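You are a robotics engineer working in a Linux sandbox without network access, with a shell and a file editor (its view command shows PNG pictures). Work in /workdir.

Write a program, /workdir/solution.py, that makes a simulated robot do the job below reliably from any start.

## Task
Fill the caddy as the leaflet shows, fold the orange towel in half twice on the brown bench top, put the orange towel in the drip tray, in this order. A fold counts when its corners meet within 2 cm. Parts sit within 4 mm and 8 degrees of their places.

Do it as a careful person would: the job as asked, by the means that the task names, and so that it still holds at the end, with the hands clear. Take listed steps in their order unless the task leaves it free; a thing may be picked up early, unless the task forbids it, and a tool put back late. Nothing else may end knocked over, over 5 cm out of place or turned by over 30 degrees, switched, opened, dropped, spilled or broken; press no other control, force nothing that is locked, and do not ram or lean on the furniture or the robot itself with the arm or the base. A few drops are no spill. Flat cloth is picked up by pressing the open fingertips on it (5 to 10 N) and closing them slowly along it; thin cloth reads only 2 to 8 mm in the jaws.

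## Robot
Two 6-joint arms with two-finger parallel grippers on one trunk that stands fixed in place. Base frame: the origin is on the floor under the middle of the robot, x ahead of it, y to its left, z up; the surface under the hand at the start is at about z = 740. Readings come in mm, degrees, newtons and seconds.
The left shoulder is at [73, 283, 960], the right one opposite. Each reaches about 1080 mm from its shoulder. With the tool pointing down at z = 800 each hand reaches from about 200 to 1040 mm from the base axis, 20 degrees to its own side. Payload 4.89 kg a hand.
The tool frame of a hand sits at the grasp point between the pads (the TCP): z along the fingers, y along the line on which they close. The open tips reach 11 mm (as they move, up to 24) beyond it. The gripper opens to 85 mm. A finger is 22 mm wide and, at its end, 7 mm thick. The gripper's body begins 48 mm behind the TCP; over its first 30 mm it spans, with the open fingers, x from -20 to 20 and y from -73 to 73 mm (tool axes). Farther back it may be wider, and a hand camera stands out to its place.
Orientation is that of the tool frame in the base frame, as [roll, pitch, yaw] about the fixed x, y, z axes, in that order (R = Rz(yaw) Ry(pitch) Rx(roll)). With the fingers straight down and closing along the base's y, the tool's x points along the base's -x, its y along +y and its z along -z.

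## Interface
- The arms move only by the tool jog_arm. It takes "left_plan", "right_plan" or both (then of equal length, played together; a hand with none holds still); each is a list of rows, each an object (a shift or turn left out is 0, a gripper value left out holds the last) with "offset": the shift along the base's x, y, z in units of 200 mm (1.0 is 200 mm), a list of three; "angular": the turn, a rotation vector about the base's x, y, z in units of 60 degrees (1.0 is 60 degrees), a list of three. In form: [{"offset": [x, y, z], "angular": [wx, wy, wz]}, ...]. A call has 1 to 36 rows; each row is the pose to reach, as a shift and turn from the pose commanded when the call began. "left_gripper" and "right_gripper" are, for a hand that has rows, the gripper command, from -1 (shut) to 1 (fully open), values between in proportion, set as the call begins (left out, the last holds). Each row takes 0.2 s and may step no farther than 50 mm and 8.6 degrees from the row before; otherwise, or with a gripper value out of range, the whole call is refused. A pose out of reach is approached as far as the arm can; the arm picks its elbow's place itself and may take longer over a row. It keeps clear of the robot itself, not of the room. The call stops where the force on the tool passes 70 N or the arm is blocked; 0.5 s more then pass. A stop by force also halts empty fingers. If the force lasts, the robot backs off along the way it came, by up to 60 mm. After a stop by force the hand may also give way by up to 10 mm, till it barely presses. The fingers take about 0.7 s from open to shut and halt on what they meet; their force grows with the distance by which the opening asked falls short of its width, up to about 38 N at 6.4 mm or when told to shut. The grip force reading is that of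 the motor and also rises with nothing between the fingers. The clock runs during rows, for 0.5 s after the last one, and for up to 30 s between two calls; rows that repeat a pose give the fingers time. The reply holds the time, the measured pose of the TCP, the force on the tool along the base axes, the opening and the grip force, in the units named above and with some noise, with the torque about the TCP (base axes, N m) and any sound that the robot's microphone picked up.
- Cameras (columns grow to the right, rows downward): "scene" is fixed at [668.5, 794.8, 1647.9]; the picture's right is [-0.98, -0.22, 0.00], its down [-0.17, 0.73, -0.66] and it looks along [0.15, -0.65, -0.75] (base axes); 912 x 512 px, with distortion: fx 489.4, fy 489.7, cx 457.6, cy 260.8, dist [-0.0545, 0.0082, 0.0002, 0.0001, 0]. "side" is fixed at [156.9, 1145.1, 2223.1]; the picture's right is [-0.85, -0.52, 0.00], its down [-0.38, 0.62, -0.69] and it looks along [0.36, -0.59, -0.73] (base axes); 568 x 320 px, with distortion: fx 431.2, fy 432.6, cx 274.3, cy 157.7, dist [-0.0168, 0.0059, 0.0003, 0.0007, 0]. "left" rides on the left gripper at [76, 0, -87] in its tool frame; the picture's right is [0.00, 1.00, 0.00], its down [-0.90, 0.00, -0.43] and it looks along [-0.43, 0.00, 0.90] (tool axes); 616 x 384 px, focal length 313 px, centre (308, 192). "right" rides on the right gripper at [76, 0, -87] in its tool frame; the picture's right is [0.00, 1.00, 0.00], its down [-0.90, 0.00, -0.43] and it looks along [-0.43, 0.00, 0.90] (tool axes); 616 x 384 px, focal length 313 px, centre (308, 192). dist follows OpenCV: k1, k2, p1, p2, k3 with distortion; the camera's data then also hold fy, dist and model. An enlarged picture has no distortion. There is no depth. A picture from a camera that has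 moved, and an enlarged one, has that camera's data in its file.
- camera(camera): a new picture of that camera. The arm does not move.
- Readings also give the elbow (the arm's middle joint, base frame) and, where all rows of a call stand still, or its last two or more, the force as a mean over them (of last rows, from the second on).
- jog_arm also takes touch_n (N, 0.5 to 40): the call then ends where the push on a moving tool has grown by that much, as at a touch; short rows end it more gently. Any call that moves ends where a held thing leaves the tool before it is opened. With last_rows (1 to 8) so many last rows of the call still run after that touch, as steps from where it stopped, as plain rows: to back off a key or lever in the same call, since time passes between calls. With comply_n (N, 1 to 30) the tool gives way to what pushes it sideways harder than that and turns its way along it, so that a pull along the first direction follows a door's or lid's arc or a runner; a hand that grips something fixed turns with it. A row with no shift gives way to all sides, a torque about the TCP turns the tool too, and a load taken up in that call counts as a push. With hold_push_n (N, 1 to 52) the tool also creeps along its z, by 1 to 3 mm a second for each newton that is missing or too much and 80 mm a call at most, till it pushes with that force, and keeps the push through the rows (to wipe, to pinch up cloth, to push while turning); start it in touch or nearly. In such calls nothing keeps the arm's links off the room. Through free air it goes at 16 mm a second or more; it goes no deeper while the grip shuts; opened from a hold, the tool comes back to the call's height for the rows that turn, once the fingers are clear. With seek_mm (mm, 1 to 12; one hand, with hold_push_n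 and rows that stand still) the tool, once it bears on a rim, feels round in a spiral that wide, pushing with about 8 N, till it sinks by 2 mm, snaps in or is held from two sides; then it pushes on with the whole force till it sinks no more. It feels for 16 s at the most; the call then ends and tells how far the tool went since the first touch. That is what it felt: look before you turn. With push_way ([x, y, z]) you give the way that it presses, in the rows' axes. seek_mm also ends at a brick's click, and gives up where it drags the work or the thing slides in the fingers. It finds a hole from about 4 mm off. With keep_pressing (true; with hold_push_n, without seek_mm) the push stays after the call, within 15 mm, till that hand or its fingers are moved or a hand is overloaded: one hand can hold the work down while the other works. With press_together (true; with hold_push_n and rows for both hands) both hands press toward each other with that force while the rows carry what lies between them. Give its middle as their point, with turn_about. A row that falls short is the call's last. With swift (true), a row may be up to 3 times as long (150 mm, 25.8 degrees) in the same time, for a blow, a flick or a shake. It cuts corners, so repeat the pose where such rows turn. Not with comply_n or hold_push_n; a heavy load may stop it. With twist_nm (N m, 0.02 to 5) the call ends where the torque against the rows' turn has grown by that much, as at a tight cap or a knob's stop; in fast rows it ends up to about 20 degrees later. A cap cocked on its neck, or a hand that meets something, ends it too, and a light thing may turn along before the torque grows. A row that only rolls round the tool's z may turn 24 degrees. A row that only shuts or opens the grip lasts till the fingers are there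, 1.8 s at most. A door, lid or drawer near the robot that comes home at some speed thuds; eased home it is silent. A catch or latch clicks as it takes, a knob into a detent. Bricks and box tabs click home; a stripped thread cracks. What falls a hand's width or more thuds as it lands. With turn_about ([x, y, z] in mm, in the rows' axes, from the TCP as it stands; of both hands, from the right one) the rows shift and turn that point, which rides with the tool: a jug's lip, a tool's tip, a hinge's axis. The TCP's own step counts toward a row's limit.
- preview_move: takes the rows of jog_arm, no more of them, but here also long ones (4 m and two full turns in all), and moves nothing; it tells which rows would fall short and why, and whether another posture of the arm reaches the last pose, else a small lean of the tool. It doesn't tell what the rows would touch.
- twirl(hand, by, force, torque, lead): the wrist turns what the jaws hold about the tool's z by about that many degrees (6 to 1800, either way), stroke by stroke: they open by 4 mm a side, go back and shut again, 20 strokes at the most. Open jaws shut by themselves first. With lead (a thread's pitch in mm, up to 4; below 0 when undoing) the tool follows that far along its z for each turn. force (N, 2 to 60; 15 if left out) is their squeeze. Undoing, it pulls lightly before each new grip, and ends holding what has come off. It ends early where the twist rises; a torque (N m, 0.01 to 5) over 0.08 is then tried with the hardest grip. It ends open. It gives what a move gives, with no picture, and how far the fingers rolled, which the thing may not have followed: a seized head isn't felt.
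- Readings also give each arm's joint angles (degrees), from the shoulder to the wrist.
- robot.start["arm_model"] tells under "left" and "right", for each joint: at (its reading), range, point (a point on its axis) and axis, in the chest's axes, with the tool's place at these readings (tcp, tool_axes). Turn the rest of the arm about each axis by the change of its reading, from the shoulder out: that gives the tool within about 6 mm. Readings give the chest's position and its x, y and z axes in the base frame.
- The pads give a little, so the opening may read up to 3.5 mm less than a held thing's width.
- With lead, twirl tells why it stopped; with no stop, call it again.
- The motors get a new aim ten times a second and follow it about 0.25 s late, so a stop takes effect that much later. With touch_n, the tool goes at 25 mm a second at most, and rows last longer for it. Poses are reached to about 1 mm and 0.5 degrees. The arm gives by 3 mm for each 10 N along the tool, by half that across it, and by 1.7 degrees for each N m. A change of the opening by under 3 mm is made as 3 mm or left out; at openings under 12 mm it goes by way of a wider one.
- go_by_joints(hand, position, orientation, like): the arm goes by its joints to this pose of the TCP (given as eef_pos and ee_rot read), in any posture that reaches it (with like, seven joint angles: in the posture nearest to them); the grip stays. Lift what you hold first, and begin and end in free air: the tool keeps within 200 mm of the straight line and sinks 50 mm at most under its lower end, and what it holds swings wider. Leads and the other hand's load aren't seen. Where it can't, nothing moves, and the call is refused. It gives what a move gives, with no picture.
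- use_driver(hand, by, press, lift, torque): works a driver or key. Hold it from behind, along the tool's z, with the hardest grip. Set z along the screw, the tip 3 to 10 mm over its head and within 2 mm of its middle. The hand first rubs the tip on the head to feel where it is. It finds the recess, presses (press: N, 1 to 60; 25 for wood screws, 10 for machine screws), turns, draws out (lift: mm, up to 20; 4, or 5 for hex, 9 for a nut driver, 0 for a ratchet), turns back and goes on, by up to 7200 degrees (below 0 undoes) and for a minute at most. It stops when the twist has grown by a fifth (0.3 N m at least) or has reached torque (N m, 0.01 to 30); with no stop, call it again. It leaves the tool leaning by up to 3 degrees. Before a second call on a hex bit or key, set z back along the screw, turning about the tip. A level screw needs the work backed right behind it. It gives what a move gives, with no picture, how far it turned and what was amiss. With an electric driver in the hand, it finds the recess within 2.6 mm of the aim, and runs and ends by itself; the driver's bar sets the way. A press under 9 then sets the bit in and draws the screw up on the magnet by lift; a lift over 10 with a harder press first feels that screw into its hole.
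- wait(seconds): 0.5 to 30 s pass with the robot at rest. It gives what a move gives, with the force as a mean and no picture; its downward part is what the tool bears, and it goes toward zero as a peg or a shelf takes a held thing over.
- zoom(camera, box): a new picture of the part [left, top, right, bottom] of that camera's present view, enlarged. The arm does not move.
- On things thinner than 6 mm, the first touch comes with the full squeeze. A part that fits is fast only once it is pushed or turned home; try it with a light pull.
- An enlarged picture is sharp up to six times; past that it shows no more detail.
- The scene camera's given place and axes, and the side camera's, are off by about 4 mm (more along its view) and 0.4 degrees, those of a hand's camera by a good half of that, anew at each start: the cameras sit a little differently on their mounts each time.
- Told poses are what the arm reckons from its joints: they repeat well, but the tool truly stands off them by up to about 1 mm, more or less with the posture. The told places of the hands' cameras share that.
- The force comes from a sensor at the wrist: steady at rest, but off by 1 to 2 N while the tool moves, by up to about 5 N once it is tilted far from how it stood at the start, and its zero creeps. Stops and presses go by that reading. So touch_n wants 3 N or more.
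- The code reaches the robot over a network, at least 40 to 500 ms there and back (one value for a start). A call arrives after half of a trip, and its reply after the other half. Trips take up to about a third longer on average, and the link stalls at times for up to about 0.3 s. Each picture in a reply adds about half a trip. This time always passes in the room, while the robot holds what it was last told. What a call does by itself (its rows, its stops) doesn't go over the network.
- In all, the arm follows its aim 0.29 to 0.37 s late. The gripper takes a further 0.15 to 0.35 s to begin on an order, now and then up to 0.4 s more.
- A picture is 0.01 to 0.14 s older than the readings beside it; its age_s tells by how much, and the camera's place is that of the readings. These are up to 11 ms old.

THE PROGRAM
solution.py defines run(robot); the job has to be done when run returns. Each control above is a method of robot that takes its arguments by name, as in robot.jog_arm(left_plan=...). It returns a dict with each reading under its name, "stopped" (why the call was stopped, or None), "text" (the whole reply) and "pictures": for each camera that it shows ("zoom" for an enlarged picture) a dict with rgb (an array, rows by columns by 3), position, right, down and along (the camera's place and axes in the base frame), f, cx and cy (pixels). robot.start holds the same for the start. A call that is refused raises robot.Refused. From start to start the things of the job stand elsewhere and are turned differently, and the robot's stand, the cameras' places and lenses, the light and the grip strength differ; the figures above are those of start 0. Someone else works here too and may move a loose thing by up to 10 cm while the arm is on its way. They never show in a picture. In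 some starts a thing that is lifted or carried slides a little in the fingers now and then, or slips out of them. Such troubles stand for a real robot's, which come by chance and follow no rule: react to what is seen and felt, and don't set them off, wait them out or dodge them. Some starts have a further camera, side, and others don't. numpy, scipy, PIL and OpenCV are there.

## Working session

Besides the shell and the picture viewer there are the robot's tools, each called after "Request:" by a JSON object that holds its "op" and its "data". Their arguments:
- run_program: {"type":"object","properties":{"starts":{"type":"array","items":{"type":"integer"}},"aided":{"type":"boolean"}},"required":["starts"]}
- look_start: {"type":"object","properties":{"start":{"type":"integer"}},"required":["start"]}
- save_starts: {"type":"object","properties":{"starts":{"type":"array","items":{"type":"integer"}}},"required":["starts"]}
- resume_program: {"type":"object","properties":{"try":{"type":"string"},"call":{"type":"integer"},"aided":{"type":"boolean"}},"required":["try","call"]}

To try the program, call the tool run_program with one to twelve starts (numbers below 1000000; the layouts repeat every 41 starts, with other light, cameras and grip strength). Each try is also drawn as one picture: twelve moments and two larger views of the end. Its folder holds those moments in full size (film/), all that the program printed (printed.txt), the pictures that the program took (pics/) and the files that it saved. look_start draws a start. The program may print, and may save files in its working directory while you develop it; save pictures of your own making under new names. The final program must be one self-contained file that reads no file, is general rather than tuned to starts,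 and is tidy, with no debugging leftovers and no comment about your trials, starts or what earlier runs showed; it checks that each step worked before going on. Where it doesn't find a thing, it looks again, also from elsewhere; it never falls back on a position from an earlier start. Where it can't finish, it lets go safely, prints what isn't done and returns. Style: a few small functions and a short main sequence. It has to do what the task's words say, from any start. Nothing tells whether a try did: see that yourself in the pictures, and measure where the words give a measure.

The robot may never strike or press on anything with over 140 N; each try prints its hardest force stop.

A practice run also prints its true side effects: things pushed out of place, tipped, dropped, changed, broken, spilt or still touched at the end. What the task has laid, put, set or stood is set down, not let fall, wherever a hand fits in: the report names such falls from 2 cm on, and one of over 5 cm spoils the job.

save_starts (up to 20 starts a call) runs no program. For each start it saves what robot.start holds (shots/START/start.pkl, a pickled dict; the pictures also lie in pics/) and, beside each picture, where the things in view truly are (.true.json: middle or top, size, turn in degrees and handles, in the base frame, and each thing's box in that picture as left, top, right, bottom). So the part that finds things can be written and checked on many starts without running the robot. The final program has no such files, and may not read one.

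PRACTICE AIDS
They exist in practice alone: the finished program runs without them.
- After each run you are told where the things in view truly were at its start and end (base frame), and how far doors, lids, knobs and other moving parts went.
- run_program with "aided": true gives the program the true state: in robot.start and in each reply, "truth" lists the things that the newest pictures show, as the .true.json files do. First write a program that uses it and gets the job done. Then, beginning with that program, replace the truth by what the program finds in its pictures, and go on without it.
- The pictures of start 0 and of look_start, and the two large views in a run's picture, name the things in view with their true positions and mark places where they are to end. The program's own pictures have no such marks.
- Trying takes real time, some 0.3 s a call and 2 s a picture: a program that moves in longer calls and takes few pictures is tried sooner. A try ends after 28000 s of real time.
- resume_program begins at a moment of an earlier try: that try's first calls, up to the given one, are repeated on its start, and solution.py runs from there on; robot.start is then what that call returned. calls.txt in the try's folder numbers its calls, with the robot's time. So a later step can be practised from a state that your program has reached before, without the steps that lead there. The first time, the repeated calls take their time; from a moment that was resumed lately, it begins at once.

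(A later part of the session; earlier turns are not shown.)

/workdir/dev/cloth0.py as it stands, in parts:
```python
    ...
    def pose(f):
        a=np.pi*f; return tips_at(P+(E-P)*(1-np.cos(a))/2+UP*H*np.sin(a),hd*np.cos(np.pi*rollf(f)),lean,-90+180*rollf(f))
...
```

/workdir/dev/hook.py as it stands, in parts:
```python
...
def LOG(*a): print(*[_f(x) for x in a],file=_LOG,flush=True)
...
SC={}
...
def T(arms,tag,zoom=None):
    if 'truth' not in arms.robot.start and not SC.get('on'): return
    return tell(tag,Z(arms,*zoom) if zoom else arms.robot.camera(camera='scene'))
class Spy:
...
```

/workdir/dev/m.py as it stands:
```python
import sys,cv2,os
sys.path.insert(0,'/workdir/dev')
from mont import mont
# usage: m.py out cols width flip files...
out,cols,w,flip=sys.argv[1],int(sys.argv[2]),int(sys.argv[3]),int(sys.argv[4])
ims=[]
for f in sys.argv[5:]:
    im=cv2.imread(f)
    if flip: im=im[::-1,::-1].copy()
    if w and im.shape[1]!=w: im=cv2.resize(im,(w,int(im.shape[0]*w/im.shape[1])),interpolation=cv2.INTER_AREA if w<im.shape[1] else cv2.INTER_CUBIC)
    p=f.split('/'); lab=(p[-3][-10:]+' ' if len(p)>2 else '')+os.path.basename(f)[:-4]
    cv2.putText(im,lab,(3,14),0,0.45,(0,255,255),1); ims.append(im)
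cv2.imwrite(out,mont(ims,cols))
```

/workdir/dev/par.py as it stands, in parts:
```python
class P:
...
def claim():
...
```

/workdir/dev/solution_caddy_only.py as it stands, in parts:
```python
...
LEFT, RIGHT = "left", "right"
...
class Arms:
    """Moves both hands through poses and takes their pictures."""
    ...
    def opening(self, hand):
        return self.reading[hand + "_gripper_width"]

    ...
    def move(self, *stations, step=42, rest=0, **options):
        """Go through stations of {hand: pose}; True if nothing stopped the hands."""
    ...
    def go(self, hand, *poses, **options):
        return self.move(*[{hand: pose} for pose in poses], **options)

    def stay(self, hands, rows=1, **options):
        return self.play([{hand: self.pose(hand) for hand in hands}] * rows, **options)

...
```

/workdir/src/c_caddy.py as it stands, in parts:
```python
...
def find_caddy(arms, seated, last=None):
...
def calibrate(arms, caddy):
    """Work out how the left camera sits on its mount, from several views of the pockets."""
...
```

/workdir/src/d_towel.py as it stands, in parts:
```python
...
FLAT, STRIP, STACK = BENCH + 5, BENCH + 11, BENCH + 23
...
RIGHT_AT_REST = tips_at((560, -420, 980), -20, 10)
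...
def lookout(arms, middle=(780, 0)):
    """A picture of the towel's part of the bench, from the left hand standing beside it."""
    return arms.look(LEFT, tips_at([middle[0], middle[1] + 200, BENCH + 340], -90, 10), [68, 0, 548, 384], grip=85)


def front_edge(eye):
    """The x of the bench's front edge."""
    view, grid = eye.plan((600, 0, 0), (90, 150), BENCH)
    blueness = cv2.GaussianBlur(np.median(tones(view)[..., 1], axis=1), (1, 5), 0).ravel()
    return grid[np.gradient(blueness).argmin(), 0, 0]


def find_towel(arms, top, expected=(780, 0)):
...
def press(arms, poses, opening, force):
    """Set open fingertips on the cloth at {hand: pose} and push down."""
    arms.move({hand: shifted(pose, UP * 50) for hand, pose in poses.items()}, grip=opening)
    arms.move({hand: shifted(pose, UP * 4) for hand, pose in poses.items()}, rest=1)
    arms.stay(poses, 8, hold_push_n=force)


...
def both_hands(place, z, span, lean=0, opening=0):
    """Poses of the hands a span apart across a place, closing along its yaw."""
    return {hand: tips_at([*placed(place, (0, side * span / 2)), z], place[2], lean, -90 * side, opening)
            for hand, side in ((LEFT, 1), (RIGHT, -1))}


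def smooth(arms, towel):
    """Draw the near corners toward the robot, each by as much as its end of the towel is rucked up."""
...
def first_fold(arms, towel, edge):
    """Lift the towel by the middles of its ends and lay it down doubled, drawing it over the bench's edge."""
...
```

```bash
cd /workdir; cat src/d_towel.py; echo ------; cat dev/x2.py; echo ------; cat dev/par.py; echo -----; cat dev/hook.py; echo ----; cat dev/b.sh dev/q.sh; cat dev/ts.py
```

```text
# ---------------------------------------------------------------- seeing the towel and the tray

FLAT, STRIP, STACK = BENCH + 5, BENCH + 11, BENCH + 23
TRAY_RIM, TRAY_FLOOR = BENCH + 25, BENCH + 4
RIGHT_AT_REST = tips_at((560, -420, 980), -20, 10)

# corners: near right, far right, far left, near left. size: along and across the yaw. fill: share of its box.
Patch = namedtuple("Patch", "corners place size fill")


def orange(view):
    return tones(view)[..., 0] > 0.38


def green(view):
    return tones(view)[..., 0] < -0.15


def patch(eye, colour, middle, half, z):
    """The largest patch of a colour on the level z within an area, or None."""
    view, grid = eye.plan((*middle, 0), half, z)
    mask = cv2.morphologyEx(colour(cv2.GaussianBlur(view, (0, 0), 1)).astype("u1"), cv2.MORPH_CLOSE, np.ones((23, 23)))
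    contours = cv2.findContours(mask, cv2.RETR_EXTERNAL, cv2.CHAIN_APPROX_NONE)[0]
    contour = max(contours, key=cv2.contourArea, default=None)
    if contour is None or cv2.contourArea(contour) < 6000:
        return None
    rim = grid[contour[:, 0, 1], contour[:, 0, 0]]
    centre, _, yaw = cv2.minAreaRect(rim.astype("f4"))
    place = np.array([*centre, wrap(yaw, 90)])
    own = local(place, rim)
    size = np.ptp(own, axis=0)
    corners = []
    for side in np.array([[-1, -1], [1, -1], [1, 1], [-1, 1]]):
        near = np.linalg.norm(own - own[(own @ side).argmax()], axis=1) < 30
        corners.append(side * np.percentile(own[near] * side, 75, axis=0))
    return Patch(placed(place, corners), place, size, cv2.contourArea(contour) / size.prod())


def lookout(arms, middle=(780, 0)):
    """A picture of the towel's part of the bench, from the left hand standing beside it."""
    return arms.look(LEFT, tips_at([middle[0], middle[1] + 200, BENCH + 340], -90, 10), [68, 0, 548, 384], grip=85)


def front_edge(eye):
    """The x of the bench's front edge."""
    view, grid = eye.plan((600, 0, 0), (90, 150), BENCH)
    blueness = cv2.GaussianBlur(np.median(tones(view)[..., 1], axis=1), (1, 5), 0).ravel()
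    return grid[np.gradient(blueness).argmin(), 0, 0]


def find_towel(arms, top, expected=(780, 0)):
    for middle in expected, (780, -130), (700, 100), (880, 0):
        towel = patch(lookout(arms, middle), orange, middle, (330, 380), top)
        if towel is not None:
            LOG("towel", towel.corners, towel.place, towel.size, towel.fill)
            return towel
    raise Trouble("the towel was not found")


def find_tray(arms):
    for middle in (830, -400), (830, -550), (700, -300), (950, -300):
        eye = arms.look(RIGHT, overlook(middle, 380), grip=85)
        tray = patch(eye, green, middle, (330, 330), TRAY_RIM)
        if tray is not None:
            LOG("tray", tray.place, tray.size, tray.fill)
            return tray
    raise Trouble("the drip tray was not found")


# ---------------------------------------------------------------- handling cloth

def press(arms, poses, opening, force):
    """Set open fingertips on the cloth at {hand: pose} and push down."""
    arms.move({hand: shifted(pose, UP * 50) for hand, pose in poses.items()}, grip=opening)
    arms.move({hand: shifted(pose, UP * 4) for hand, pose in poses.items()}, rest=1)
    arms.stay(poses, 8, hold_push_n=force)


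def withdraw(arms, hands, shift):
    arms.move({hand: shifted(arms.pose(hand), shift) for hand in hands}, step=15)


def slide(arms, top, start, *stops):
    """Push the towel along under the right hand's fingertips, from one place through others."""
    press(arms, {RIGHT: tips_at([*start[:2], top], start[2], opening=85)}, 85, 5)
    level = arms.pose(RIGHT)[0][2] - tip_reach(85)
    arms.go(RIGHT, *[tips_at([*stop[:2], level], stop[2], opening=85) for stop in stops], step=8, hold_push_n=5)
    withdraw(arms, [RIGHT], UP * 60)


def both_hands(place, z, span, lean=0, opening=0):
    """Poses of the hands a span apart across a place, closing along its yaw."""
    return {hand: tips_at([*placed(place, (0, side * span / 2)), z], place[2], lean, -90 * side, opening)
            for hand, side in ((LEFT, 1), (RIGHT, -1))}


def smooth(arms, towel):
    """Draw the near corners toward the robot, each by as much as its end of the towel is rucked up."""
    widths = np.linalg.norm(towel.corners[[1, 2]] - towel.corners[[0, 3]], axis=1)
    back, poses, pulls = about("z", towel.place[2]).apply([-1, 0, 0]), {}, {}
    for hand, corner, width, side in zip((RIGHT, LEFT), towel.corners[[0, 3]], widths, (-1, 1)):
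        spot = placed((*corner, towel.place[2]), (25, -25 * side))
        poses[hand] = tips_at([*spot, FLAT], towel.place[2], 0, -90 * side, 10)
        pulls[hand] = back * (14 + widths.max() - width)
    arms.move({hand: shifted(pose, UP * 140) for hand, pose in poses.items()})
    press(arms, poses, 10, 4)
    arms.move({hand: shifted(arms.pose(hand), pull) for hand, pull in pulls.items()}, step=5, hold_push_n=4)
    withdraw(arms, poses, UP * 60)


def first_fold(arms, towel, edge):
    """Lift the towel by the middles of its ends and lay it down doubled, drawing it over the bench's edge."""
    right, left = towel.corners[:2].mean(0), towel.corners[2:].mean(0)
    place = np.array([*(left + right) / 2, np.degrees(np.arctan2(right[0] - left[0], left[1] - right[1]))])
    place[:2] = placed(place, (-P.pre, 0))
    span = np.linalg.norm(left - right) - 32
    arms.move(both_hands(place, BENCH + 140, span))
    press(arms, both_hands(place, FLAT, span, opening=42), 42, 7)
    arms.stay([LEFT, RIGHT], 4, grip=0, hold_push_n=7)
    LOG("pinch", arms.opening(LEFT), arms.opening(RIGHT))
    way = [both_hands((edge + x, -10, 0), BENCH + z, span, lean)
           for x, z, lean in ((-68, 150, -30), (-68, 105, -30), (35, 85, -30), (145, 12, -35))]
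    arms.move(both_hands(place, BENCH + 150, span), *way[:2], step=22, rest=2)
    arms.move(*way[2:], step=22)
    arms.stay([LEFT, RIGHT], 3, grip=20)
    withdraw(arms, [LEFT, RIGHT], [25, 0, 60])


def turn_strip(arms, strip, edge):
    """Turn the doubled towel under both hands, till one end points at the robot and the open side lies to the right."""
    def hands(place, z):
        return {hand: tips_at([*placed(place, (along, 0)), z], place[2], opening=85)
                for hand, along in ((LEFT, -115), (RIGHT, 105))}

    start, goal = strip.place - (0, 0, 90), np.array([edge - P.over - 4 + strip.size[1] / 2, -60, 0])
    arms.move(hands(start, BENCH + 130))
    press(arms, hands(start, STRIP), 85, 5)
    level = np.mean([arms.pose(hand)[0][2] for hand in (LEFT, RIGHT)]) - tip_reach(85)
    way = [start + (goal - start) * (min(1.5 * share, 1), share ** 3, share) for share in np.linspace(0, 1, 25)[1:]]
    arms.move(*[hands(place, level) for place in way], hold_push_n=5)
    withdraw(arms, [LEFT, RIGHT], UP * 80)


def near_end(towel):
    """The place of the middle of the end that points at the robot."""
    along = local(towel.place, towel.corners[[0, 3]])[:, 0].mean()
    return np.array([*placed(towel.place, (along, 0)), towel.place[2]])


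def overhang(arms, top, goal):
    """Slide the towel till its near end lies squarely at a place; returns it as it then lies."""
    for _ in range(4):
        end = near_end(find_towel(arms, top, goal[:2]))
        LOG("end", end)
        if (np.abs(end - goal) < (4, 25, 4)).all():
            return end
        inset = (85, 0)
        slide(arms, top, (*placed(end, inset), end[2]), (*placed(goal, inset), goal[2]))
        arms.go(RIGHT, RIGHT_AT_REST)
    raise Trouble("the towel could not be slid to the bench's edge")


def holding(x, y, z, lean, heading=0):
    """The right hand's pose with one finger under the cloth and the other on it."""
    return tips_at([x, y, z], heading, lean, -90)


def take_end(arms, x, y, z, opening, lean):
    """Grip the end that stands out over the bench's edge by its faces."""
    arms.go(RIGHT, holding(x - 60, y, z + 110, 35), holding(x - 55, y, z, lean), grip=opening)
    arms.go(RIGHT, holding(x, y, z, lean), step=10, rest=1)
    arms.stay([RIGHT], grip=0)
    LOG("take", arms.opening(RIGHT), arms.reading["right_contact_force"])


def second_fold(arms, edge):
    """Hang the doubled towel up by one end, trail it out on the bench and bring the end back over."""
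    end = overhang(arms, STRIP, (edge - P.over, -60, 0))
    x, y = edge + P.x1, end[1] + P.aside
    take_end(arms, x, y, BENCH + P.z1, P.open1, P.lean1)
    depth = x - end[0]
    T(arms, "took", ([x, y, 750], 150) if P.pics else None)
    top = BENCH + 429 - depth
    arms.go(RIGHT, holding(x, y, BENCH + 60, 50), holding(x - 25, y, BENCH + 210, 20), holding(x - 45, y, top, 0), step=25, rest=4)
    far = x + 345 - depth
    arms.go(RIGHT, holding(x - 45, y, top - 70, 0), holding(x + 15, y, top - 80, 0), holding(x + 155, y, top - 130, 0),
            holding(far, y, BENCH + 185, 8), step=25, rest=2)
    lower = near_end(patch(lookout(arms, end[:2]), orange, (edge + 60, y), (110, 200), STRIP))
    LOG("lower", lower)
    x, y = lower[:2] + (depth - P.short, P.aside + P.dy)
    way = [holding(x + dx, y + dy, BENCH + z, lean) for dx, dy, z, lean in P.back]
    if P.pics:
        arms.go(RIGHT, *way[:-1], step=25, rest=1); T(arms, "near", ([x, y, 760], 150))
    arms.go(RIGHT, *way[-1:] if P.pics else way, step=25, rest=1)
    LOG("tips", x, y, arms.reading["right_contact_force"]); T(arms, "down", ([x, y, 760], 150) if P.pics else None)
    arms.stay([RIGHT], 3, grip=18)
    withdraw(arms, [RIGHT], [-depth - 30, 0, 8])
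    arms.go(RIGHT, holding(x - 70, y, BENCH + 150, 35), RIGHT_AT_REST)


def into_tray(arms, edge):
    tray = find_tray(arms).place
    arms.go(RIGHT, RIGHT_AT_REST)
    end = overhang(arms, STACK, (edge - P.over2, -60, 0))
    x, y = edge + P.x2, end[1] + P.aside2
    take_end(arms, x, y, BENCH + P.z2, P.open2, P.lean2)
    depth = x - end[0]
    T(arms, "took", ([x, y, 750], 150) if P.pics else None)
    arms.go(RIGHT, holding(x + 10, y, BENCH + 60, 52), holding(x + 95, y, BENCH + 160, 35), holding(x + 155, y, BENCH + 235, 25), step=25, rest=2)
    way = [holding(*placed(tray, (along, P.aside2)), TRAY_FLOOR + z, lean, tray[2]) for along, z, lean in P.lay]
    arms.go(RIGHT, way[0], step=25, rest=3)
    arms.go(RIGHT, *way[1:], step=18, rest=1)
    LOG("laid", arms.reading["right_contact_force"]); T(arms, "down", ([*tray[:2], 770], 300) if P.pics else None)
    arms.stay([RIGHT], 3, grip=P.release2)
    LOG("open", arms.reading["right_contact_force"])
    withdraw(arms, [RIGHT], arms.pose(RIGHT)[1].apply(UP) * (-depth - 15))
    withdraw(arms, [RIGHT], UP * 100)
    T(arms, "tray", ([*tray[:2], 760], 300)); LOG("traymoved", SC.get("tray", tray) - tray)
------
def run(robot):
    claim(); arms=Arms(Spy(robot))
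    calibrate(arms,find_caddy(arms,[])); find_caddy(arms,[]); SC['on']=1
    arms.go(RIGHT,RIGHT_AT_REST)
    edge=front_edge(lookout(arms)); LOG('edge',edge)
    smooth(arms,find_towel(arms,FLAT)); arms.go(RIGHT,RIGHT_AT_REST)
    first_fold(arms,find_towel(arms,FLAT),edge); arms.go(RIGHT,RIGHT_AT_REST)
    LOG('@fold1'); turn_strip(arms,find_towel(arms,STRIP),edge); arms.go(RIGHT,RIGHT_AT_REST)
    LOG('@turned'); second_fold(arms,edge)
    LOG('@fold2'); into_tray(arms,edge)
------
class P:
    pics=0; pre=4
    over=24; x1=-2; z1=7; open1=58; lean1=72; aside=-5; short=4; dy=0
    back=((160,0,175,15),(68,0,115,40),(12,0,55,58),(0,0,27,72))
    over2=22; x2=-1; z2=13; open2=70; lean2=72; aside2=-15; release2=28
    lay=((125,235,30),(125,185,30),(65,160,32),(5,110,42),(-30,65,55),(-45,34,64))
def claim():
    import os
    for f in sorted(os.listdir('/workdir/jobs')):
        try:
            t=open('/workdir/jobs/'+f).read(); os.remove('/workdir/jobs/'+f)
        except OSError: continue
        d={}; exec(t,{},d)
        for k,v in d.items(): setattr(P,k,v)
        LOG('JOB',t.strip()); return
-----
def _f(v):
    if isinstance(v,(tuple,list,np.ndarray)): return '['+' '.join(_f(x) for x in v)+']'
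    if isinstance(v,(float,np.floating)): return f'{v:.2f}' if abs(v)<1 else f'{v:.0f}' if abs(v)>20 else f'{v:.1f}'
    return str(v)
_LOG=open('log.txt','w')
def LOG(*a): print(*[_f(x) for x in a],file=_LOG,flush=True)
def DEBUG(arms):
    r=arms.reading
    for ln in r['text'].split('\n'):
        if 'as much as was asked' not in ln and 'stops so far' not in ln and not any(ln.startswith(k) for k in('time','left_','right_','chest','left joints','right joints')): LOG('    #',r['time'],ln[:160])
SC={}
def Z(arms,P,size=200):
    if 'p' not in SC: SC['p']=arms.robot.camera(camera='scene')['pictures']['scene']
    p=SC['p']; d=np.array(P,float)-p['position']; z=d@p['along']; u,v=p['cx']+p['f']*(d@p['right'])/z,p['cy']+p['f']*(d@p['down'])/z
    r=size/2*p['f']/np.linalg.norm(d); H,W=p['rgb'].shape[:2]
    return arms.robot.zoom(camera='scene',box=[int(max(0,u-r*1.78)),int(max(0,v-r)),int(min(W,u+r*1.78)),int(min(H,v+r))])
def spread(C): return round(max(np.linalg.norm((a-c)[:2]) for a in C for c in C),1)
def tell(tag,r):
    for t in r.get('truth',[]):
        if t['name']=='drip': SC['tray']=np.array([*t['top'][:2],t['yaw']+90])
    for t in r.get('truth',[]):
        if 'towel' in t['name']:
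            C=np.array(t['own_corners']); LOG('   TRUE',tag,C.astype(int),'top',t['top_z'],*(['spread',spread(C)] if spread(C)<100 else [])); return C
def T(arms,tag,zoom=None):
    if 'truth' not in arms.robot.start and not SC.get('on'): return
    return tell(tag,Z(arms,*zoom) if zoom else arms.robot.camera(camera='scene'))
class Spy:
    def __init__(s,r): s._r=r
    def __getattr__(s,k): return getattr(s._r,k)
    def zoom(s,**k):
        r=s._r.zoom(**k)
        if k['camera']!='scene' and SC.get('on'): tell('',r)
        return r
    def camera(s,**k):
        r=s._r.camera(**k)
        if k['camera']!='scene' and SC.get('on'): tell('',r)
        return r
----
#!/bin/bash
cd /workdir; cat src/a_core.py src/b_things.py src/c_caddy.py src/d_towel.py dev/hook.py dev/par.py ${1:-dev/x1.py} > solution.py; python3 -c "import ast;ast.parse(open('solution.py').read())"
#!/bin/bash
rm -f /workdir/jobs/*; i=10; for j in "$@"; do echo "$j" > /workdir/jobs/$i; i=$((i+1)); done
import sys,glob,re,numpy as np,os
os.chdir('/workdir')
Ns=sys.argv[1:] or [sorted(os.listdir('runs'))[-1][:3]]
def C(l): return np.array([float(x) for x in re.findall(r'-?\d+',l[l.index('[['):l.index(']]')])]).reshape(4,3)
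def f(v): return '%d,%d'%tuple(np.round(v[:2]))
def rot(v,a): a=np.radians(a); return np.array([v[0]*np.cos(a)+v[1]*np.sin(a),-v[0]*np.sin(a)+v[1]*np.cos(a)])
def sp(c): return max(np.linalg.norm((a-b)[:2]) for a in c for b in c)
def rel(c,a=0): return ' '.join(f(rot(x-c[0],a)) for x in c[1:])+' (%.0f)'%sp(c)
for N in Ns:
  for d in sorted(glob.glob(f'runs/{N}_*'),key=lambda d:os.path.getmtime(d+'/log.txt')):
    L=open(d+'/log.txt').read().split('\n'); out=[]; job=''; a=0
    def nxt(i):
        for l in L[i:]:
            if 'TRUE' in l: return C(l)
    for i,l in enumerate(L):
        try:
            if l.startswith('JOB'): job=l[4:]
            elif l.startswith('@fold1'): c=nxt(i); out.append('F1 '+f(c[0]-c[1])+' '+f(c[3]-c[2]))
            elif l.startswith('pinch'): out.append('p'+l[6:])
            elif l.startswith('take'): out.append('t'+l.split()[1])
            elif l.startswith('end'): out.append('e'+l[5:-1].replace(' ',','))
            elif l.startswith('lower'): c=C([x for x in L[:i] if 'TRUE' in x][-1]); out.append('low '+f(c[1]-c[0]))
            elif l.startswith('@fold2'): out.append('| F2 '+rel(nxt(i)))
            elif l.startswith('tray '): a=float(l.split(']')[0].split()[-1])
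            elif l.startswith('laid') or l.startswith('open'):
                v=float(l.split()[-1][:-1])
                if abs(v)>5: out.append(l[:4]+'F%.0f'%v)
            elif 'TRUE tray' in l: out.append('| TR '+rel(C(l),a)+' top'+l.split('top')[1].split()[0])
            elif l.startswith('traymoved'):
                v=np.array(l.split('[')[1][:-1].split(),float)
                if np.abs(v).max()>6: out.append(l)
            elif l.startswith('    #') or l.startswith('!'): out.append('{'+l.strip()[:90]+'}')
        except Exception as e: out.append('?')
    print(d[5:],job,'\n  ',*out)
```

```bash
cd /workdir; cat src/b_things.py src/c_caddy.py
```

```text
# ---------------------------------------------------------------- rigid things and how they are found

# A layer is a disc (diameter) or a box (length, width), with its heights, colour and own offset.
Layer = namedtuple("Layer", "shape low high colour offset", defaults=[(0, 0)])
# period: turn after which it looks the same (0: any). hold: (layer gripped, height of the fingertips).
Thing = namedtuple("Thing", "name layers period pocket hold", defaults=[None, None])

SLATE, FOAM, HOLE = (80, 79, 77), (198, 91, 55), (62, 52, 35)
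RED, YELLOW, GREEN, BLUE = (190, 62, 51), (210, 165, 42), (61, 108, 70), (60, 100, 165)
BLACK, WHITE, STEEL, BRASS = (53, 51, 48), (232, 224, 200), (150, 141, 128), (138, 110, 50)
BEIGE, INK, FLANGE, CHROME = (168, 144, 102), (128, 104, 40), (115, 92, 32), (182, 176, 163)
SHADE = np.array([0.7, 0.6, 0.5])
CADDY_TOP, POCKET_FLOOR = BENCH + 16, BENCH + 10


def tabs(low, high):
    return [Layer((5.5, 1.3), low, high, BRASS, (0, side)) for side in (-5, 5)]


# In the order of the leaflet. Each pocket is given in the caddy's axes, x away from the reader of its labels.
PARTS = [
    Thing("blanking cap", [Layer(28.8, 0, 17.5, RED), Layer(25.5, 17.5, 20, RED)],
          0, Layer(32, 13, 13, FOAM, (49, -32.5)), (0, 8.5)),
    Thing("grease tub", [Layer(37, 0, 28, YELLOW), Layer(41, 28, 37, YELLOW),
                         Layer((5.6, 24), 37, 37, INK, (4.7, 0)), Layer((5, 8), 37, 37, INK, (-4.2, 3.7)),
                         Layer((5, 3.6), 37, 37, INK, (-5.6, -5.8))],
          360, Layer(41, 13, 13, FOAM, (49, 32.5)), (1, 19)),
    Thing("mains filter", [Layer(25.3, 46, 46, CHROME), Layer(21.3, 46, 46, BLACK), *tabs(46, 54)],
          180, Layer(28, 13, 13, FOAM, (49, 97.5)), (0, 22)),
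    Thing("thermostat", [Layer(31.5, 0, 5, FLANGE), Layer(24.8, 5, 21.7, GREEN), *tabs(21.7, 30)],
          180, Layer(35, 13, 13, FOAM, (-29.5, 32.5)), (1, 9)),
    Thing("sealed bearing", [Layer(47, 0, 14, STEEL), Layer(38.5, 14, 14, RED), Layer(27, 14, 14, STEEL),
                             Layer(19, 14, 14, HOLE)],
          0, Layer(50, 13, 13, FOAM, (-29.5, 97.5)), (0, 7)),
    Thing("door catch", [Layer((25.5, 49.5), 0, 21, BLACK), Layer((15.5, 23.5), 21, 28, WHITE),
                         Layer((3.4, 13.5), 28, 28, BLACK)],
          180, Layer((29, 53), 13, 13, FOAM, (49, -97.5)), (0, 10)),
    Thing("motor brush", [Layer((16, 40), 0, 14, BEIGE), Layer((8, 23), 14, 22, BRASS), Layer((5, 20), 22, 28, BLACK)],
          180, Layer((19, 43), 13, 13, FOAM, (-29.5, -97.5)), (0, 7.5)),
    Thing("tape reel", [Layer(54.6, 0, 17, BLUE), Layer(47, 17, 17, WHITE), Layer(24, 17, 17, HOLE)],
          0, Layer(58, 13, 13, FOAM, (-29.5, -32.5)), (0, 8)),
]


def caddy_with(parts):
    """The caddy with these parts in their pockets."""
    layers = [Layer((160, 270), 0, CADDY_TOP - BENCH, SLATE)] + [part.pocket for part in PARTS if part not in parts]
    rise = POCKET_FLOOR - BENCH
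    layers += [Layer(shape, low + rise, high + rise, colour, np.add(offset, part.pocket.offset))
               for part in parts for shape, low, high, colour, offset in part.layers]
    return Thing("caddy", layers, 360)


def outline(layer):
    if np.isscalar(layer.shape):
        angles = np.linspace(0, 2 * np.pi, 40, endpoint=False)
        return np.c_[np.cos(angles), np.sin(angles)] * layer.shape / 2 + layer.offset
    return np.array([[-1, -1], [1, -1], [1, 1], [-1, 1]]) * layer.shape / 2 + layer.offset


def radius(thing):
    return max(np.linalg.norm(outline(layer), axis=1).max() for layer in thing.layers)


def palette(thing):
    return np.array([WOOD] + [c for layer in thing.layers for c in (layer.colour * SHADE, layer.colour)], "f4")


def paint(thing, place, project, size):
    """A map of the thing's faces, numbered as in its palette."""
    faces = np.zeros(size, "u1")
    for number, layer in enumerate(thing.layers):
        xy = placed(place, outline(layer))
        foot, top = [np.round(project(xy, z) * 16).astype("i4") for z in (layer.low, layer.high)]
        if layer.high > layer.low:
            cv2.fillConvexPoly(faces, cv2.convexHull(np.r_[foot, top]), 2 * number + 1, shift=4)
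        cv2.fillConvexPoly(faces, top, 2 * number + 2, shift=4)
    return faces


def descend(cost, start, steps):
    best, lowest = np.array(start, float), cost(start)
    for scale in 1, 0.5, 0.25:
        moves = [sign * scale * move for move in np.diag(steps) if move.any() for sign in (1, -1)]
        for _ in range(12):
            value, index = min((cost(best + move), i) for i, move in enumerate(moves))
            if value >= lowest:
                break
            best, lowest = best + moves[index], value
    return best


def fit(eye, thing, place, floor=BENCH):
    """Refine a place; also returns how unlike the thing the picture is there (0 alike, 1 bare ground)."""
    scale = eye.focal / np.linalg.norm(eye.origin - [*place[:2], floor])
    gain = np.clip(scale, 45 / radius(thing), 90 / radius(thing)) / scale
    rim = np.vstack([eye.pixel(placed(place, outline(layer)), floor + z)
                     for layer in thing.layers for z in (layer.low, layer.high)])
    low = np.maximum(rim.min(0) - 7 * scale, 0).astype(int)
    high = np.minimum(rim.max(0) + 7 * scale, eye.rgb.shape[1::-1]).astype(int)
    if (high - low).min() < 8:
        return place, np.inf
    window = cv2.GaussianBlur(eye.rgb[low[1]:high[1], low[0]:high[0]], (0, 0), 0.6 / min(gain, 1))
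    window = tones(cv2.resize(window, None, fx=gain, fy=gain))

    def faces(at):
        return paint(thing, at, lambda xy, z: (eye.pixel(xy, floor + z) - low + 0.5) * gain - 0.5, window.shape[:2])

    def around(at, margin):
        return cv2.distanceTransform((faces(at) == 0).astype("u1"), cv2.DIST_L2, 3) < margin * scale * gain

    def unevenness(at):
        numbers = faces(at)[near]
        return -sum((np.bincount(numbers, tone) ** 2 / np.maximum(np.bincount(numbers), 1)).sum() for tone in seen.T)

    def unlikeness(at):
        numbers = faces(at)
        expected = tones(cv2.GaussianBlur(palette(thing)[numbers], (0, 0), max(gain, 1))[near])
        error, on_thing = seen - expected, numbers[near] > 0
        error[:, 2] -= np.clip(np.median(error[:, 2]), -0.25, 0.25)
        share = (error ** 2).sum(1) / max(expected.var(0).sum(), 1e-3)
        return np.minimum(share, np.where(on_thing, 3, 0.8)).mean()

    turn = min(4, 60 / radius(thing)) if thing.period else 0
    for cost, margin, steps in (unlikeness, 5, [2, 2, turn]), (unevenness, 3, [0.4, 0.4, turn / 2]):
        near = around(place, margin)
        if near.sum() < 50:
            return place, np.inf
        seen = window[near]
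        if cost is unevenness and thing.period and np.isscalar(thing.layers[0].shape):
            place = min(([*place[:2], yaw] for yaw in np.arange(0, thing.period, 6)), key=unlikeness)
        place = descend(cost, place, steps)
    return np.array([*place[:2], wrap(place[2], thing.period or 360)]), unlikeness(place)


def search(eye, thing, middle, half, floor=BENCH):
    """The best place for a thing within an area, and how unlike it the picture is there."""
    cell = max(1.5, radius(thing) / 40)
    span = int((radius(thing) + 4) / cell)
    level = floor + max(thing.layers, key=lambda layer: np.ptp(outline(layer), axis=0).prod() * layer.high).high
    view, grid = eye.plan((*middle, 0), np.add(half, span * cell), level, cell)
    view = tones(cv2.GaussianBlur(view, (0, 0), 0.7))
    colours = tones(palette(thing))
    yaws = [0] if np.isscalar(thing.layers[0].shape) else np.arange(0, thing.period, 6)
    tops = [paint(thing, (0, 0, yaw), lambda xy, z: xy[:, ::-1] / cell + span, (2 * span + 1,) * 2) for yaw in yaws]
    errors = []
    for top in tops:
        weight = np.where(top > 0, 1, 0.3 * cv2.dilate(np.sign(top), np.ones((5, 5)))).astype("f4")
        errors.append(cv2.matchTemplate(view, colours[top], cv2.TM_SQDIFF, mask=weight))
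    errors, grid, results = np.array(errors), grid[span:-span, span:-span], []
    for _ in range(6):
        turn, row, column = np.unravel_index(errors.argmin(), errors.shape)
        results.append(fit(eye, thing, (*grid[row, column], yaws[turn]), floor))
        errors[:, np.linalg.norm(grid - grid[row, column], axis=-1) < radius(thing) / 2] = np.inf
        if results[-1][1] < 0.42:
            break
    return min(results, key=lambda result: result[1])


# ---------------------------------------------------------------- finding the caddy and its parts

SURE, LIKELY = 0.58, 0.75
POCKET_LEVEL = (CADDY_TOP + POCKET_FLOOR) / 2
CLEAR_OF_FINGERS = [116, 10, 500, 250]


def overlook(middle, height):
    """The pose from which a hand's camera sees the bench around a point."""
    lean = np.clip((middle[0] - 820) / 12, 0, 25)
    return tips_at([middle[0] + 48 - height * (0.25 + lean / 55), middle[1], BENCH + height], 0, lean)


def pocket_place(caddy, part):
    return np.array([*placed(caddy, part.pocket.offset), caddy[2]])


def find_caddy(arms, seated, last=None):
    middles = [(730, 370), (730, 520), (730, 200), (880, 370), (730, 0)]
    for middle in middles if last is None else [last[:2]] + middles:
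        eye = arms.look(LEFT, overlook(middle, 240), grip=85)
        place, unlike = search(eye, caddy_with(seated), middle, (110, 130))
        LOG("scan", place, unlike)
        if unlike < SURE:
            return place
    raise Trouble("the caddy was not found")


def floor_under(part, xy, caddy):
    if np.linalg.norm(xy - pocket_place(caddy, part)[:2]) < 10:
        return POCKET_FLOOR
    return CADDY_TOP if (np.abs(local(caddy, xy)) < (80, 135)).all() else BENCH


def find_parts(arms, parts, caddy):
    """(part, place, floor) of the loose parts in sight, looking round until the first of them is among these."""
    best = {}
    for middle in (940, 370), caddy[:2], (900, 170), (900, 540), (720, 170), (720, 540):
        eye = arms.look(LEFT, overlook(middle, 320), CLEAR_OF_FINGERS, grip=85)
        for part in parts:
            if part.name in best and best[part.name][0] < SURE:
                continue
            place, unlike = search(eye, part, middle, (170, 250))
            floor = floor_under(part, place[:2], caddy)
            if floor > BENCH:
                place, unlike = search(eye, part, place[:2], (15, 15), floor)
            if unlike < best.get(part.name, [LIKELY])[0]:
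                best[part.name] = unlike, (part, place, floor)
        LOG("survey", *[f"{name[-4:]}@{place[0]:.0f},{place[1]:.0f}:{unlike:.2f}" for name, (unlike, (_, place, _)) in best.items()])
        if best.get(parts[0].name, [np.inf])[0] < SURE:
            break
    if parts[0].name not in best:
        raise Trouble(f"the {parts[0].name} was not found standing anywhere")
    return [best[part.name][1] for part in parts if part.name in best]


def pocket_middle(eye, part, place):
    """The xy of the middle of a part's pocket, or None unless it shows whole and empty near that place."""
    view, grid = eye.plan(place, (36, 36), POCKET_LEVEL, 0.4)
    red = view @ [1, -0.5, -0.5]
    _, blobs = cv2.connectedComponents((red > 0.4 * np.median(red[80:101, 80:101])).astype("u1"))
    blob = blobs == blobs[90, 90]
    whole = 0.65 < blob.sum() * 0.4 ** 2 / cv2.contourArea(outline(part.pocket).astype("f4")) < 1.1
    return grid[blob].mean(0) if whole and blobs[90, 90] else None


def calibrate(arms, caddy):
    """Work out how the left camera sits on its mount, from several views of the pockets."""
    sightings = []
    for shift, heading, lean in ((-25, 0, 140), 0, 0), ((0, 190, 250), -90, 22), ((-10, 0, 280), 0, 0), ((0, 20, 250), 90, -10):
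        arms.go(LEFT, tips_at(np.add([*caddy[:2], BENCH], shift), heading, lean), rest=1)
        picture = arms.picture(LEFT)
        eye = Eye(picture)
        middles = {part.pocket.offset: pocket_middle(eye, part, pocket_place(caddy, part)) for part in PARTS}
        seen = [(picture, offset, eye.pixel(xy, POCKET_LEVEL)) for offset, xy in middles.items() if xy is not None]
        if len(seen) < 4:
            return False
        sightings += seen

    def errors(values):
        misses = [Eye(picture, values[:6]).point(pixel, POCKET_LEVEL) - placed(values[6:], offset)
                  for picture, offset, pixel in sightings]
        return np.r_[np.ravel(misses) / 0.3, values[:3] / 2.5, values[3:6] / 0.25]

    result = least_squares(errors, np.r_[np.zeros(6), caddy], loss="soft_l1")
    LOG("calibrate", [len(sightings)], result.x, result.fun.std())
    if result.fun.std() > 2:
        return False
    arms.correction[LEFT] = result.x[:6]
    return True


# ---------------------------------------------------------------- planning a part's move

# heading: of the hand against the part. height: of the fingertips over the part's foot.
Grasp = namedtuple("Grasp", "heading lean width opening height")
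HOVER = UP * 75


def grasp_pose(grasp, place, floor):
    """The hand's pose when it holds a part that stands at a place."""
    return tips_at([*place[:2], floor + grasp.height], place[2] + grasp.heading, grasp.lean, opening=grasp.width)


def hand_points(pose, opening):
    """Points on the fingers and the camera."""
    profile = [(0, 7, 11), (8, 14, 11), (38, 14, 11), (48, 33, 14), (70, 40, 20)]
    fingers = [(x * breadth, side * (opening / 2 + y * thickness), tip_reach(opening) - height)
               for height, thickness, breadth in profile for x, y, side in product((-1, 0, 1), (0, 1), (-1, 1))]
    return pose[0] + pose[1].apply(fingers + list(product((62, 98), (-15, 15), [-80])))


def gaps(points, things):
    """How far points lie beside and above each solid layer of the things, given as (thing, place, floor)."""
    beside, above = [], []
    for thing, place, floor in things:
        for layer in thing.layers[:3]:
            half, rounding = (0, layer.shape / 2) if np.isscalar(layer.shape) else (np.divide(layer.shape, 2), 0)
            outside = np.maximum(np.abs(local(place, points[..., :2]) - layer.offset) - half, 0)
            beside.append(np.linalg.norm(outside, axis=-1) - rounding)
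            above.append(points[..., 2] - floor - layer.high)
    return np.array(beside), np.array(above)


def choose_grasp(part, place, floor, goal, others):
    """The grasp with most room at both ends, leaning no more than the reach demands."""
    shape, options = part.layers[part.hold[0]].shape, []
    if np.isscalar(shape):
        sides = [(heading - place[2], shape) for heading in range(-105, 106, 15)]
    else:
        sides = [(0, shape[1]), (90, shape[0]), (-90, shape[0]), (180, shape[1])]
    for (heading, width), lean, spare in product(sides, range(0, 40, 5), (16, 9)):
        grasp = Grasp(heading, lean, width, width + spare, part.hold[1] + 8 * np.sin(np.radians(lean)))
        poses = grasp_pose(grasp, place, floor), grasp_pose(grasp, goal, POCKET_FLOOR)
        turns = [abs(wrap(end[2] + heading)) for end in (place, goal)]
        if max(turns) < 140 and in_reach(LEFT, poses[0]) and in_reach(LEFT, shifted(poses[0], HOVER)):
            points = np.vstack([hand_points(pose, grasp.opening) for pose in poses])
            room = np.maximum(*gaps(points, others)).min(initial=12)
            options.append((lean / 4 + turns[0] / 60 + (16 - spare) / 2 + width / 10 - room, grasp))
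    if not options:
        raise Trouble(f"the {part.name} is out of reach")
    LOG("grasp", min(options))
    return min(options)[1]


def choose_route(part, grasp, place, goal, caddy, others):
    """Poses that carry a part low over the bench and the caddy, round tall things rather than over them."""
    detours = [[]] + [[(x, y)] for x, y in product((-30, 120), (-190, -65, 65, 190))]
    detours += [[(120, y), (-30, y)] for y in (-190, 190)]
    foot, routes = np.vstack([outline(part.layers[0]), [0, 0]]), []
    for detour in detours:
        corners = np.array([place[:2], *[placed(caddy, corner) for corner in detour], goal[:2]])
        way = np.r_[0, np.linalg.norm(np.diff(corners, axis=0), axis=1).cumsum()] + np.arange(len(corners)) / 1000
        marks = np.linspace(0, way[-1], int(way[-1] / 16) + 2)
        stops = np.c_[np.interp(marks, way, corners[:, 0]), np.interp(marks, way, corners[:, 1]),
                      np.linspace(place[2], goal[2], len(marks))]
        points = np.array([np.vstack([hand_points(grasp_pose(grasp, stop, 0), grasp.width),
                                      np.c_[placed(stop, foot), np.zeros(len(foot))]]) for stop in stops])
        beside, above = gaps(points, others + [(caddy_with([]), caddy, BENCH)])
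        levels = maximum_filter1d(np.where(beside < 10, -above, BENCH).max(axis=(0, 2), initial=BENCH), 3) + 11
        routes.append((((levels - BENCH) ** 2).sum(), [grasp_pose(grasp, *stop) for stop in zip(stops, levels)]))
    LOG("route", np.argmin([r[0] for r in routes]), max(p[0][2] for p in min(routes, key=lambda route: route[0])[1]) - grasp_pose(grasp, place, BENCH)[0][2])
    return min(routes, key=lambda route: route[0])[1]


# ---------------------------------------------------------------- filling the caddy

TAPS = [(0, 0), (1.8, 0), (-1.8, 0), (0.9, 1.6), (-0.9, -1.6), (-0.9, 1.6), (0.9, -1.6),
        (3.6, 0), (-3.6, 0), (5.4, 0), (-5.4, 0), (2.7, 1.6), (-2.7, -1.6), (-2.7, 1.6), (2.7, -1.6)]


def turned_near(part, place, yaw):
    """The same place, with the one of the part's equivalent yaws that is nearest to a given one."""
    return np.array([*place[:2], yaw + (wrap(place[2] - yaw, part.period) if part.period else 0)])


def close_up(arms, part, grasp, place, floor):
    """An enlarged picture of a place from just above, with the hand turned as for the grasp."""
    position, rotation = shifted(grasp_pose(grasp, place, floor), HOVER)
    height = max(layer.high for layer in part.layers)
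    ray = rotation.inv().apply([*place[:2], floor + height / 2] - position) - [76, 0, -87]
    scale = 313 / (ray @ [-0.43, 0, 0.9])
    middle = np.array([308, 192]) + scale * np.array([ray[1], ray @ [-0.9, 0, -0.43]])
    half = np.array([1.6, 1]) * scale * (radius(part) + height / 4 + 12)
    box = np.clip(np.r_[middle - half, middle + half], 0, [616, 384] * 2)
    return arms.look(LEFT, (position, rotation), [int(side) for side in box], grip=max(grasp.opening, 60))


def inspect(arms, part, grasp, place, floor):
    """The exact place of a part that is expected at a place, or None if it is not there."""
    found, unlike = search(close_up(arms, part, grasp, place, floor), part, place[:2], (12, 12), floor)
    LOG("close", found, unlike)
    return turned_near(part, found, place[2]) if unlike < LIKELY + (floor > BENCH) * 0.2 else None


def pick(arms, part, grasp, place, floor):
    """Close the fingers on a part; True if they then have its width between them."""
    pose = grasp_pose(grasp, place, floor)
    above = max(layer.high for layer in part.layers) - grasp.height + 10
    arms.go(LEFT, shifted(pose, UP * above), grip=grasp.opening, rest=2)
    if not arms.go(LEFT, pose, step=8, touch_n=8, rest=1) and arms.pose(LEFT)[0][2] > pose[0][2] + 3:
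        return False
    arms.stay([LEFT], grip=0)
    LOG("gripped", arms.opening(LEFT), grasp.width, arms.pose(LEFT)[0] - pose[0])
    return abs(arms.opening(LEFT) - grasp.width) < 5


def insert(arms, grasp, goal):
    """Lower the held part into its pocket, tapping round for it if the part stops on the rim."""
    seat = grasp_pose(grasp, goal, POCKET_FLOOR)
    axes, heights = about("z", goal[2] + grasp.heading), []

    def tap(miss):
        aim = shifted(seat, axes.apply([*miss, 0]))
        clear = shifted(arms.pose(LEFT), UP * 9 * bool(heights))
        arms.go(LEFT, clear, shifted(aim, UP * (max(heights + [5]) + 8)), rest=1)
        arms.go(LEFT, shifted(aim, -UP * 3), step=2, touch_n=4)
        heights.append(arms.pose(LEFT)[0][2] - seat[0][2])
        LOG("insert", miss, arms.pose(LEFT)[0] - aim[0], arms.reading["left_contact_force"], arms.opening(LEFT))

    for miss in TAPS:
        tap(miss)
        if heights[-1] < max(2.5, max(heights) - 4) or arms.opening(LEFT) < grasp.width - 5:
            return
        if heights[-1] > min(heights) + 4:
            break
    tap(TAPS[np.argmin(heights)])


def stow(arms, part, caddy, seated):
    """One try at moving a part into its pocket; True if it is then seen to sit there."""
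    (_, place, floor), *others = find_parts(arms, PARTS[PARTS.index(part):], caddy)
    others += [(other, pocket_place(caddy, other), POCKET_FLOOR) for other in seated]
    goal = pocket_place(caddy, part)
    place = turned_near(part, place, goal[2])
    grasp = choose_grasp(part, place, floor, goal, others)
    middle = pocket_middle(close_up(arms, part, grasp, goal, POCKET_FLOOR), part, goal)
    LOG("pocket", None if middle is None else middle - pocket_place((710, 370, 0), part)[:2])
    if middle is not None:
        goal[:2] = middle
    elif floor == BENCH:
        return False
    for _ in range(3):
        expected, place = place, inspect(arms, part, grasp, place, floor)
        if place is None:
            return False
        if (np.abs(place - expected) < (5, 5, 12)).all():
            break
        grasp = choose_grasp(part, place, floor, goal, others)
    route = choose_route(part, grasp, place, goal, caddy, others)
    carried = pick(arms, part, grasp, place, floor) and arms.go(LEFT, *route, step=20)
    if carried:
        insert(arms, grasp, goal)
    arms.stay([LEFT], 3, grip=grasp.width + 9)
    arms.go(LEFT, shifted(arms.pose(LEFT), HOVER))
    seen = inspect(arms, part, grasp, goal, POCKET_FLOOR) if carried else None
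    LOG("seat", [99] if seen is None else seen - goal)
    return seen is not None and np.hypot(*(seen - goal)[:2]) < 3 and abs(seen[2] - goal[2]) < 6.5


def fill_caddy(arms):
    """Seat the parts in the order of the leaflet; returns what could not be done."""
    caddy, seated, undone = find_caddy(arms, []), [], []
    if not calibrate(arms, caddy):
        calibrate(arms, find_caddy(arms, []))
    for part in PARTS:
        try:
            for _ in range(5):
                LOG("=====", part.name)
                caddy = find_caddy(arms, seated, caddy)
                if stow(arms, part, caddy, seated):
                    seated.append(part)
                    break
            else:
                raise Trouble(f"the {part.name} is not seen to sit in its pocket")
        except Trouble as trouble:
            undone.append(str(trouble))
    return undone
```

```bash
cd /workdir; cat runs/048_start1/log.txt; ls runs/048_start1 runs/048_start1/pics; cat runs/048_start1/calls.txt | head -70 | cut -c1-150; cat dev/sz.py dev/show.sh
```

```text
JOB lean1=72
scan [710 370 0.33] 0.24
calibrate [32] [-0.92 -0.35 -0.94 0.15 -0.12 -0.14 710 371 0.06] 0.78
scan [710 370 0.10] 0.24
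   TRUE  [[671 -225 743] [944 -225 743] [953 192 743] [657 194 744]] top 769
edge 587
   TRUE  [[671 -225 743] [944 -225 743] [953 192 743] [657 194 744]] top 769
towel [[672 -227] [946 -225] [954 195] [657 195]] [807 -30 0.32] [297 451] 0.90
   TRUE  [[636 -223 743] [934 -227 743] [943 191 743] [644 194 744]] top 746
towel [[637 -225] [935 -227] [944 193] [644 195]] [792 -15.7 -1.1] [303 424] 0.97
pinch 4.4 4.4
@fold1
   TRUE  [[601 -212 749] [602 -217 743] [603 200 745] [623 204 750]] top 764
towel [[602 -214] [745 -226] [750 199] [604 203]] [671 -12.3 -0.73] [154 434] 0.90
@turned
   TRUE  [[971 -137 749] [976 -136 743] [563 -124 738] [561 -106 743]] top 763
towel [[563 -121] [893 -131] [893 17.7] [571 25]] [729 -55 -1.4] [332 155] 0.92
end [567 -51 -1.4]
take 5.6 [0.10 -1.0 0.00]
   TRUE took [[971 -137 749] [976 -136 743] [562 -123 742] [561 -106 751]] top 765
   TRUE  [[632 -145 743] [625 -137 749] [889 -120 943] [914 -107 948]] top 948
lower [623 -62 1.8]
tips 637 -67 [0.80 -1.3 -0.70]
   TRUE down [[632 -145 743] [625 -137 749] [618 -130 755] [615 -116 765]] top 783 spread 34
@fold2
   TRUE  [[632 -145 743] [625 -137 749] [619 -131 756] [618 -119 761]] top 773 spread 30
tray [837 -436 8.9] [292 232] 0.98
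   TRUE  [[632 -145 743] [625 -137 749] [619 -131 756] [618 -119 761]] top 773 spread 30
towel [[619 -127] [814 -132] [813 25] [620 16.3]] [717 -52 -1.3] [198 160] 0.92
end [620 -50 -1.3]
   TRUE  [[580 -151 743] [573 -143 749] [568 -137 755] [571 -129 760]] top 768 spread 24
towel [[568 -134] [765 -139] [762 18.6] [574 11.2]] [668 -60 -0.73] [199 160] 0.92
end [571 -59 -0.73]
   TRUE  [[575 -150 743] [568 -142 748] [563 -137 755] [566 -128 760]] top 767 spread 24
towel [[564 -133] [760 -139] [757 17.7] [571 11.4]] [663 -60 -0.88] [199 160] 0.91
end [567 -58 -0.88]
take 10.0 [0.40 -1.3 -0.30]
   TRUE took [[575 -149 743] [568 -141 751] [568 -136 773] [569 -126 776]] top 776 spread 24
laid [0.60 -0.50 4.3]
   TRUE down [[772 -526 762] [785 -524 786] [791 -519 807] [792 -509 811]] top 811 spread 26
open [1.0 -0.90 -1.0]
   TRUE tray [[754 -535 747] [744 -530 752] [745 -527 760] [757 -520 766]] top 772 spread 16.4
traymoved [-25 -7.3 0.07]
runs/048_start1:
calls.txt
film
film.png
log.txt
pics
printed.txt
solution.py

runs/048_start1/pics:
000_left.json
000_left.png
000_right.json
000_right.png
000_scene.json
000_scene.png
000_side.json
000_side.png
002_left.json
002_left.png
005_left.json
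005_left.png
007_left.json
007_left.png
010_left.json
010_left.png
013_left.json
013_left.png
015_left.json
015_left.png
020_zoom.json
020_zoom.png
022_zoom.json
022_zoom.png
034_zoom.json
034_zoom.png
051_zoom.json
051_zoom.png
064_zoom.json
064_zoom.png
069_scene.json
069_scene.png
074_zoom.json
074_zoom.png
076_scene.json
076_scene.png
082_right.json
082_right.png
085_zoom.json
085_zoom.png
095_zoom.json
095_zoom.png
105_zoom.json
105_zoom.png
109_scene.json
109_scene.png
114_scene.json
114_scene.png
118_scene.json
118_scene.png
119_zoom.json
119_zoom.png
1 2.3 s jog_arm
2 2.7 s camera
3 5.4 s jog_arm
4 5.9 s camera
5 10.1 s jog_arm
6 10.5 s camera
7 14.6 s jog_arm
8 15.1 s camera
9 19.2 s jog_arm
10 19.7 s camera
11 24.0 s jog_arm
12 24.4 s camera
13 28.6 s jog_arm
14 32.5 s jog_arm
15 33.0 s zoom
16 34.7 s jog_arm
17 35.2 s zoom
18 40.5 s jog_arm
19 42.7 s jog_arm
20 44.4 s jog_arm
21 47.2 s jog_arm
22 49.8 s jog_arm
23 51.7 s jog_arm
24 56.6 s jog_arm
25 59.5 s jog_arm
26 60.0 s zoom
27 64.4 s jog_arm
28 66.7 s jog_arm
29 68.3 s jog_arm
30 71.0 s jog_arm
31 74.4 s jog_arm
32 80.2 s jog_arm
33 83.6 s jog_arm
34 85.7 s jog_arm
35 87.8 s jog_arm
36 92.1 s jog_arm
37 94.8 s jog_arm
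38 95.3 s zoom
39 99.5 s jog_arm
40 102.5 s jog_arm
41 104.3 s jog_arm
42 107.0 s jog_arm
43 113.0 s jog_arm
44 115.2 s jog_arm
45 119.0 s jog_arm
46 122.8 s jog_arm
47 123.3 s zoom
48 127.9 s jog_arm
49 130.3 s jog_arm
50 132.1 s jog_arm
51 132.6 s camera
52 138.5 s jog_arm
53 144.0 s jog_arm
54 145.5 s jog_arm
55 146.0 s zoom
56 150.7 s jog_arm
57 151.2 s camera
58 153.4 s jog_arm
59 155.3 s jog_arm
60 159.6 s jog_arm
61 162.3 s jog_arm
62 162.8 s camera
63 165.7 s jog_arm
64 167.1 s jog_arm
65 167.6 s zoom
66 172.1 s jog_arm
67 174.5 s jog_arm
68 177.2 s jog_arm
69 179.7 s jog_arm
70 181.6 s jog_arm
import sys,json,glob,subprocess
R=sorted(glob.glob('/workdir/runs/*'))[-1] if len(sys.argv)<2 or sys.argv[1]=='l' else sys.argv[1]
s=json.load(open(sorted(glob.glob(R+'/pics/*_scene.json'))[0]))['position']
fs=[f for f in sorted(glob.glob(R+'/pics/*_zoom.png')) if json.load(open(f[:-4]+'.json'))['position']==s]
subprocess.run(['python3','/workdir/dev/m.py','/workdir/v/a.png','3','440','0']+fs)
#!/bin/bash
# show.sh [run-dir] cols width  pattern : montage of the run's own pictures
R=${1:-$(ls -d /workdir/runs/* | tail -1)}; [ "$R" = l ] && R=$(ls -d /workdir/runs/* | tail -1)
cd $R/pics; python3 /workdir/dev/m.py /workdir/v/a.png ${2:-3} ${3:-600} 0 $(ls *.png | grep -v ^000 | grep -E "${4:-.}")
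```

```bash
cd /workdir; python3 - <<'E'
import re
s=open('src/d_towel.py').read()
s=s.replace('''    press(arms, both_hands(place, FLAT, span, opening=42), 42, 7)
    arms.stay([LEFT, RIGHT], 4, grip=0, hold_push_n=7)
    LOG("pinch", arms.opening(LEFT), arms.opening(RIGHT))
''','''    press(arms, both_hands(place, FLAT, span, opening=P.popen), P.popen, P.pforce)
    LOG("pressed", arms.pose(LEFT)[0], arms.pose(RIGHT)[0], arms.reading["left_contact_force"], arms.reading["right_contact_force"]); T(arms, "pressed")
    arms.stay([LEFT, RIGHT], 4, grip=0, hold_push_n=P.pforce)
    LOG("pinch", arms.opening(LEFT), arms.opening(RIGHT)); T(arms, "pinched")
''')
s=s.replace('''    arms.move(*way[2:], step=22)
    arms.stay([LEFT, RIGHT], 3, grip=20)
''','''    T(arms, "hung")
    arms.move(*way[2:], step=22)
    T(arms, "laid1")
    arms.stay([LEFT, RIGHT], 3, grip=20)
''')
open('src/d_towel.py','w').write(s)
s=open('dev/par.py').read()
s=s.replace("pics=0; pre=4","pics=0; pre=4; popen=42; pforce=7")
open('dev/par.py','w').write(s)
E
cat > dev/x3.py <<'E'
def run(robot):
    claim(); arms=Arms(Spy(robot))
    calibrate(arms,find_caddy(arms,[])); find_caddy(arms,[]); SC['on']=1
    arms.go(RIGHT,RIGHT_AT_REST)
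    edge=front_edge(lookout(arms)); LOG('edge',edge)
    smooth(arms,find_towel(arms,FLAT)); arms.go(RIGHT,RIGHT_AT_REST)
    first_fold(arms,find_towel(arms,FLAT),edge); arms.go(RIGHT,RIGHT_AT_REST)
    LOG('@fold1'); find_towel(arms,STRIP)
E
dev/b.sh dev/x3.py; dev/q.sh "pre=4" "pre=4" "pre=4"
```

```text
(no output)
```

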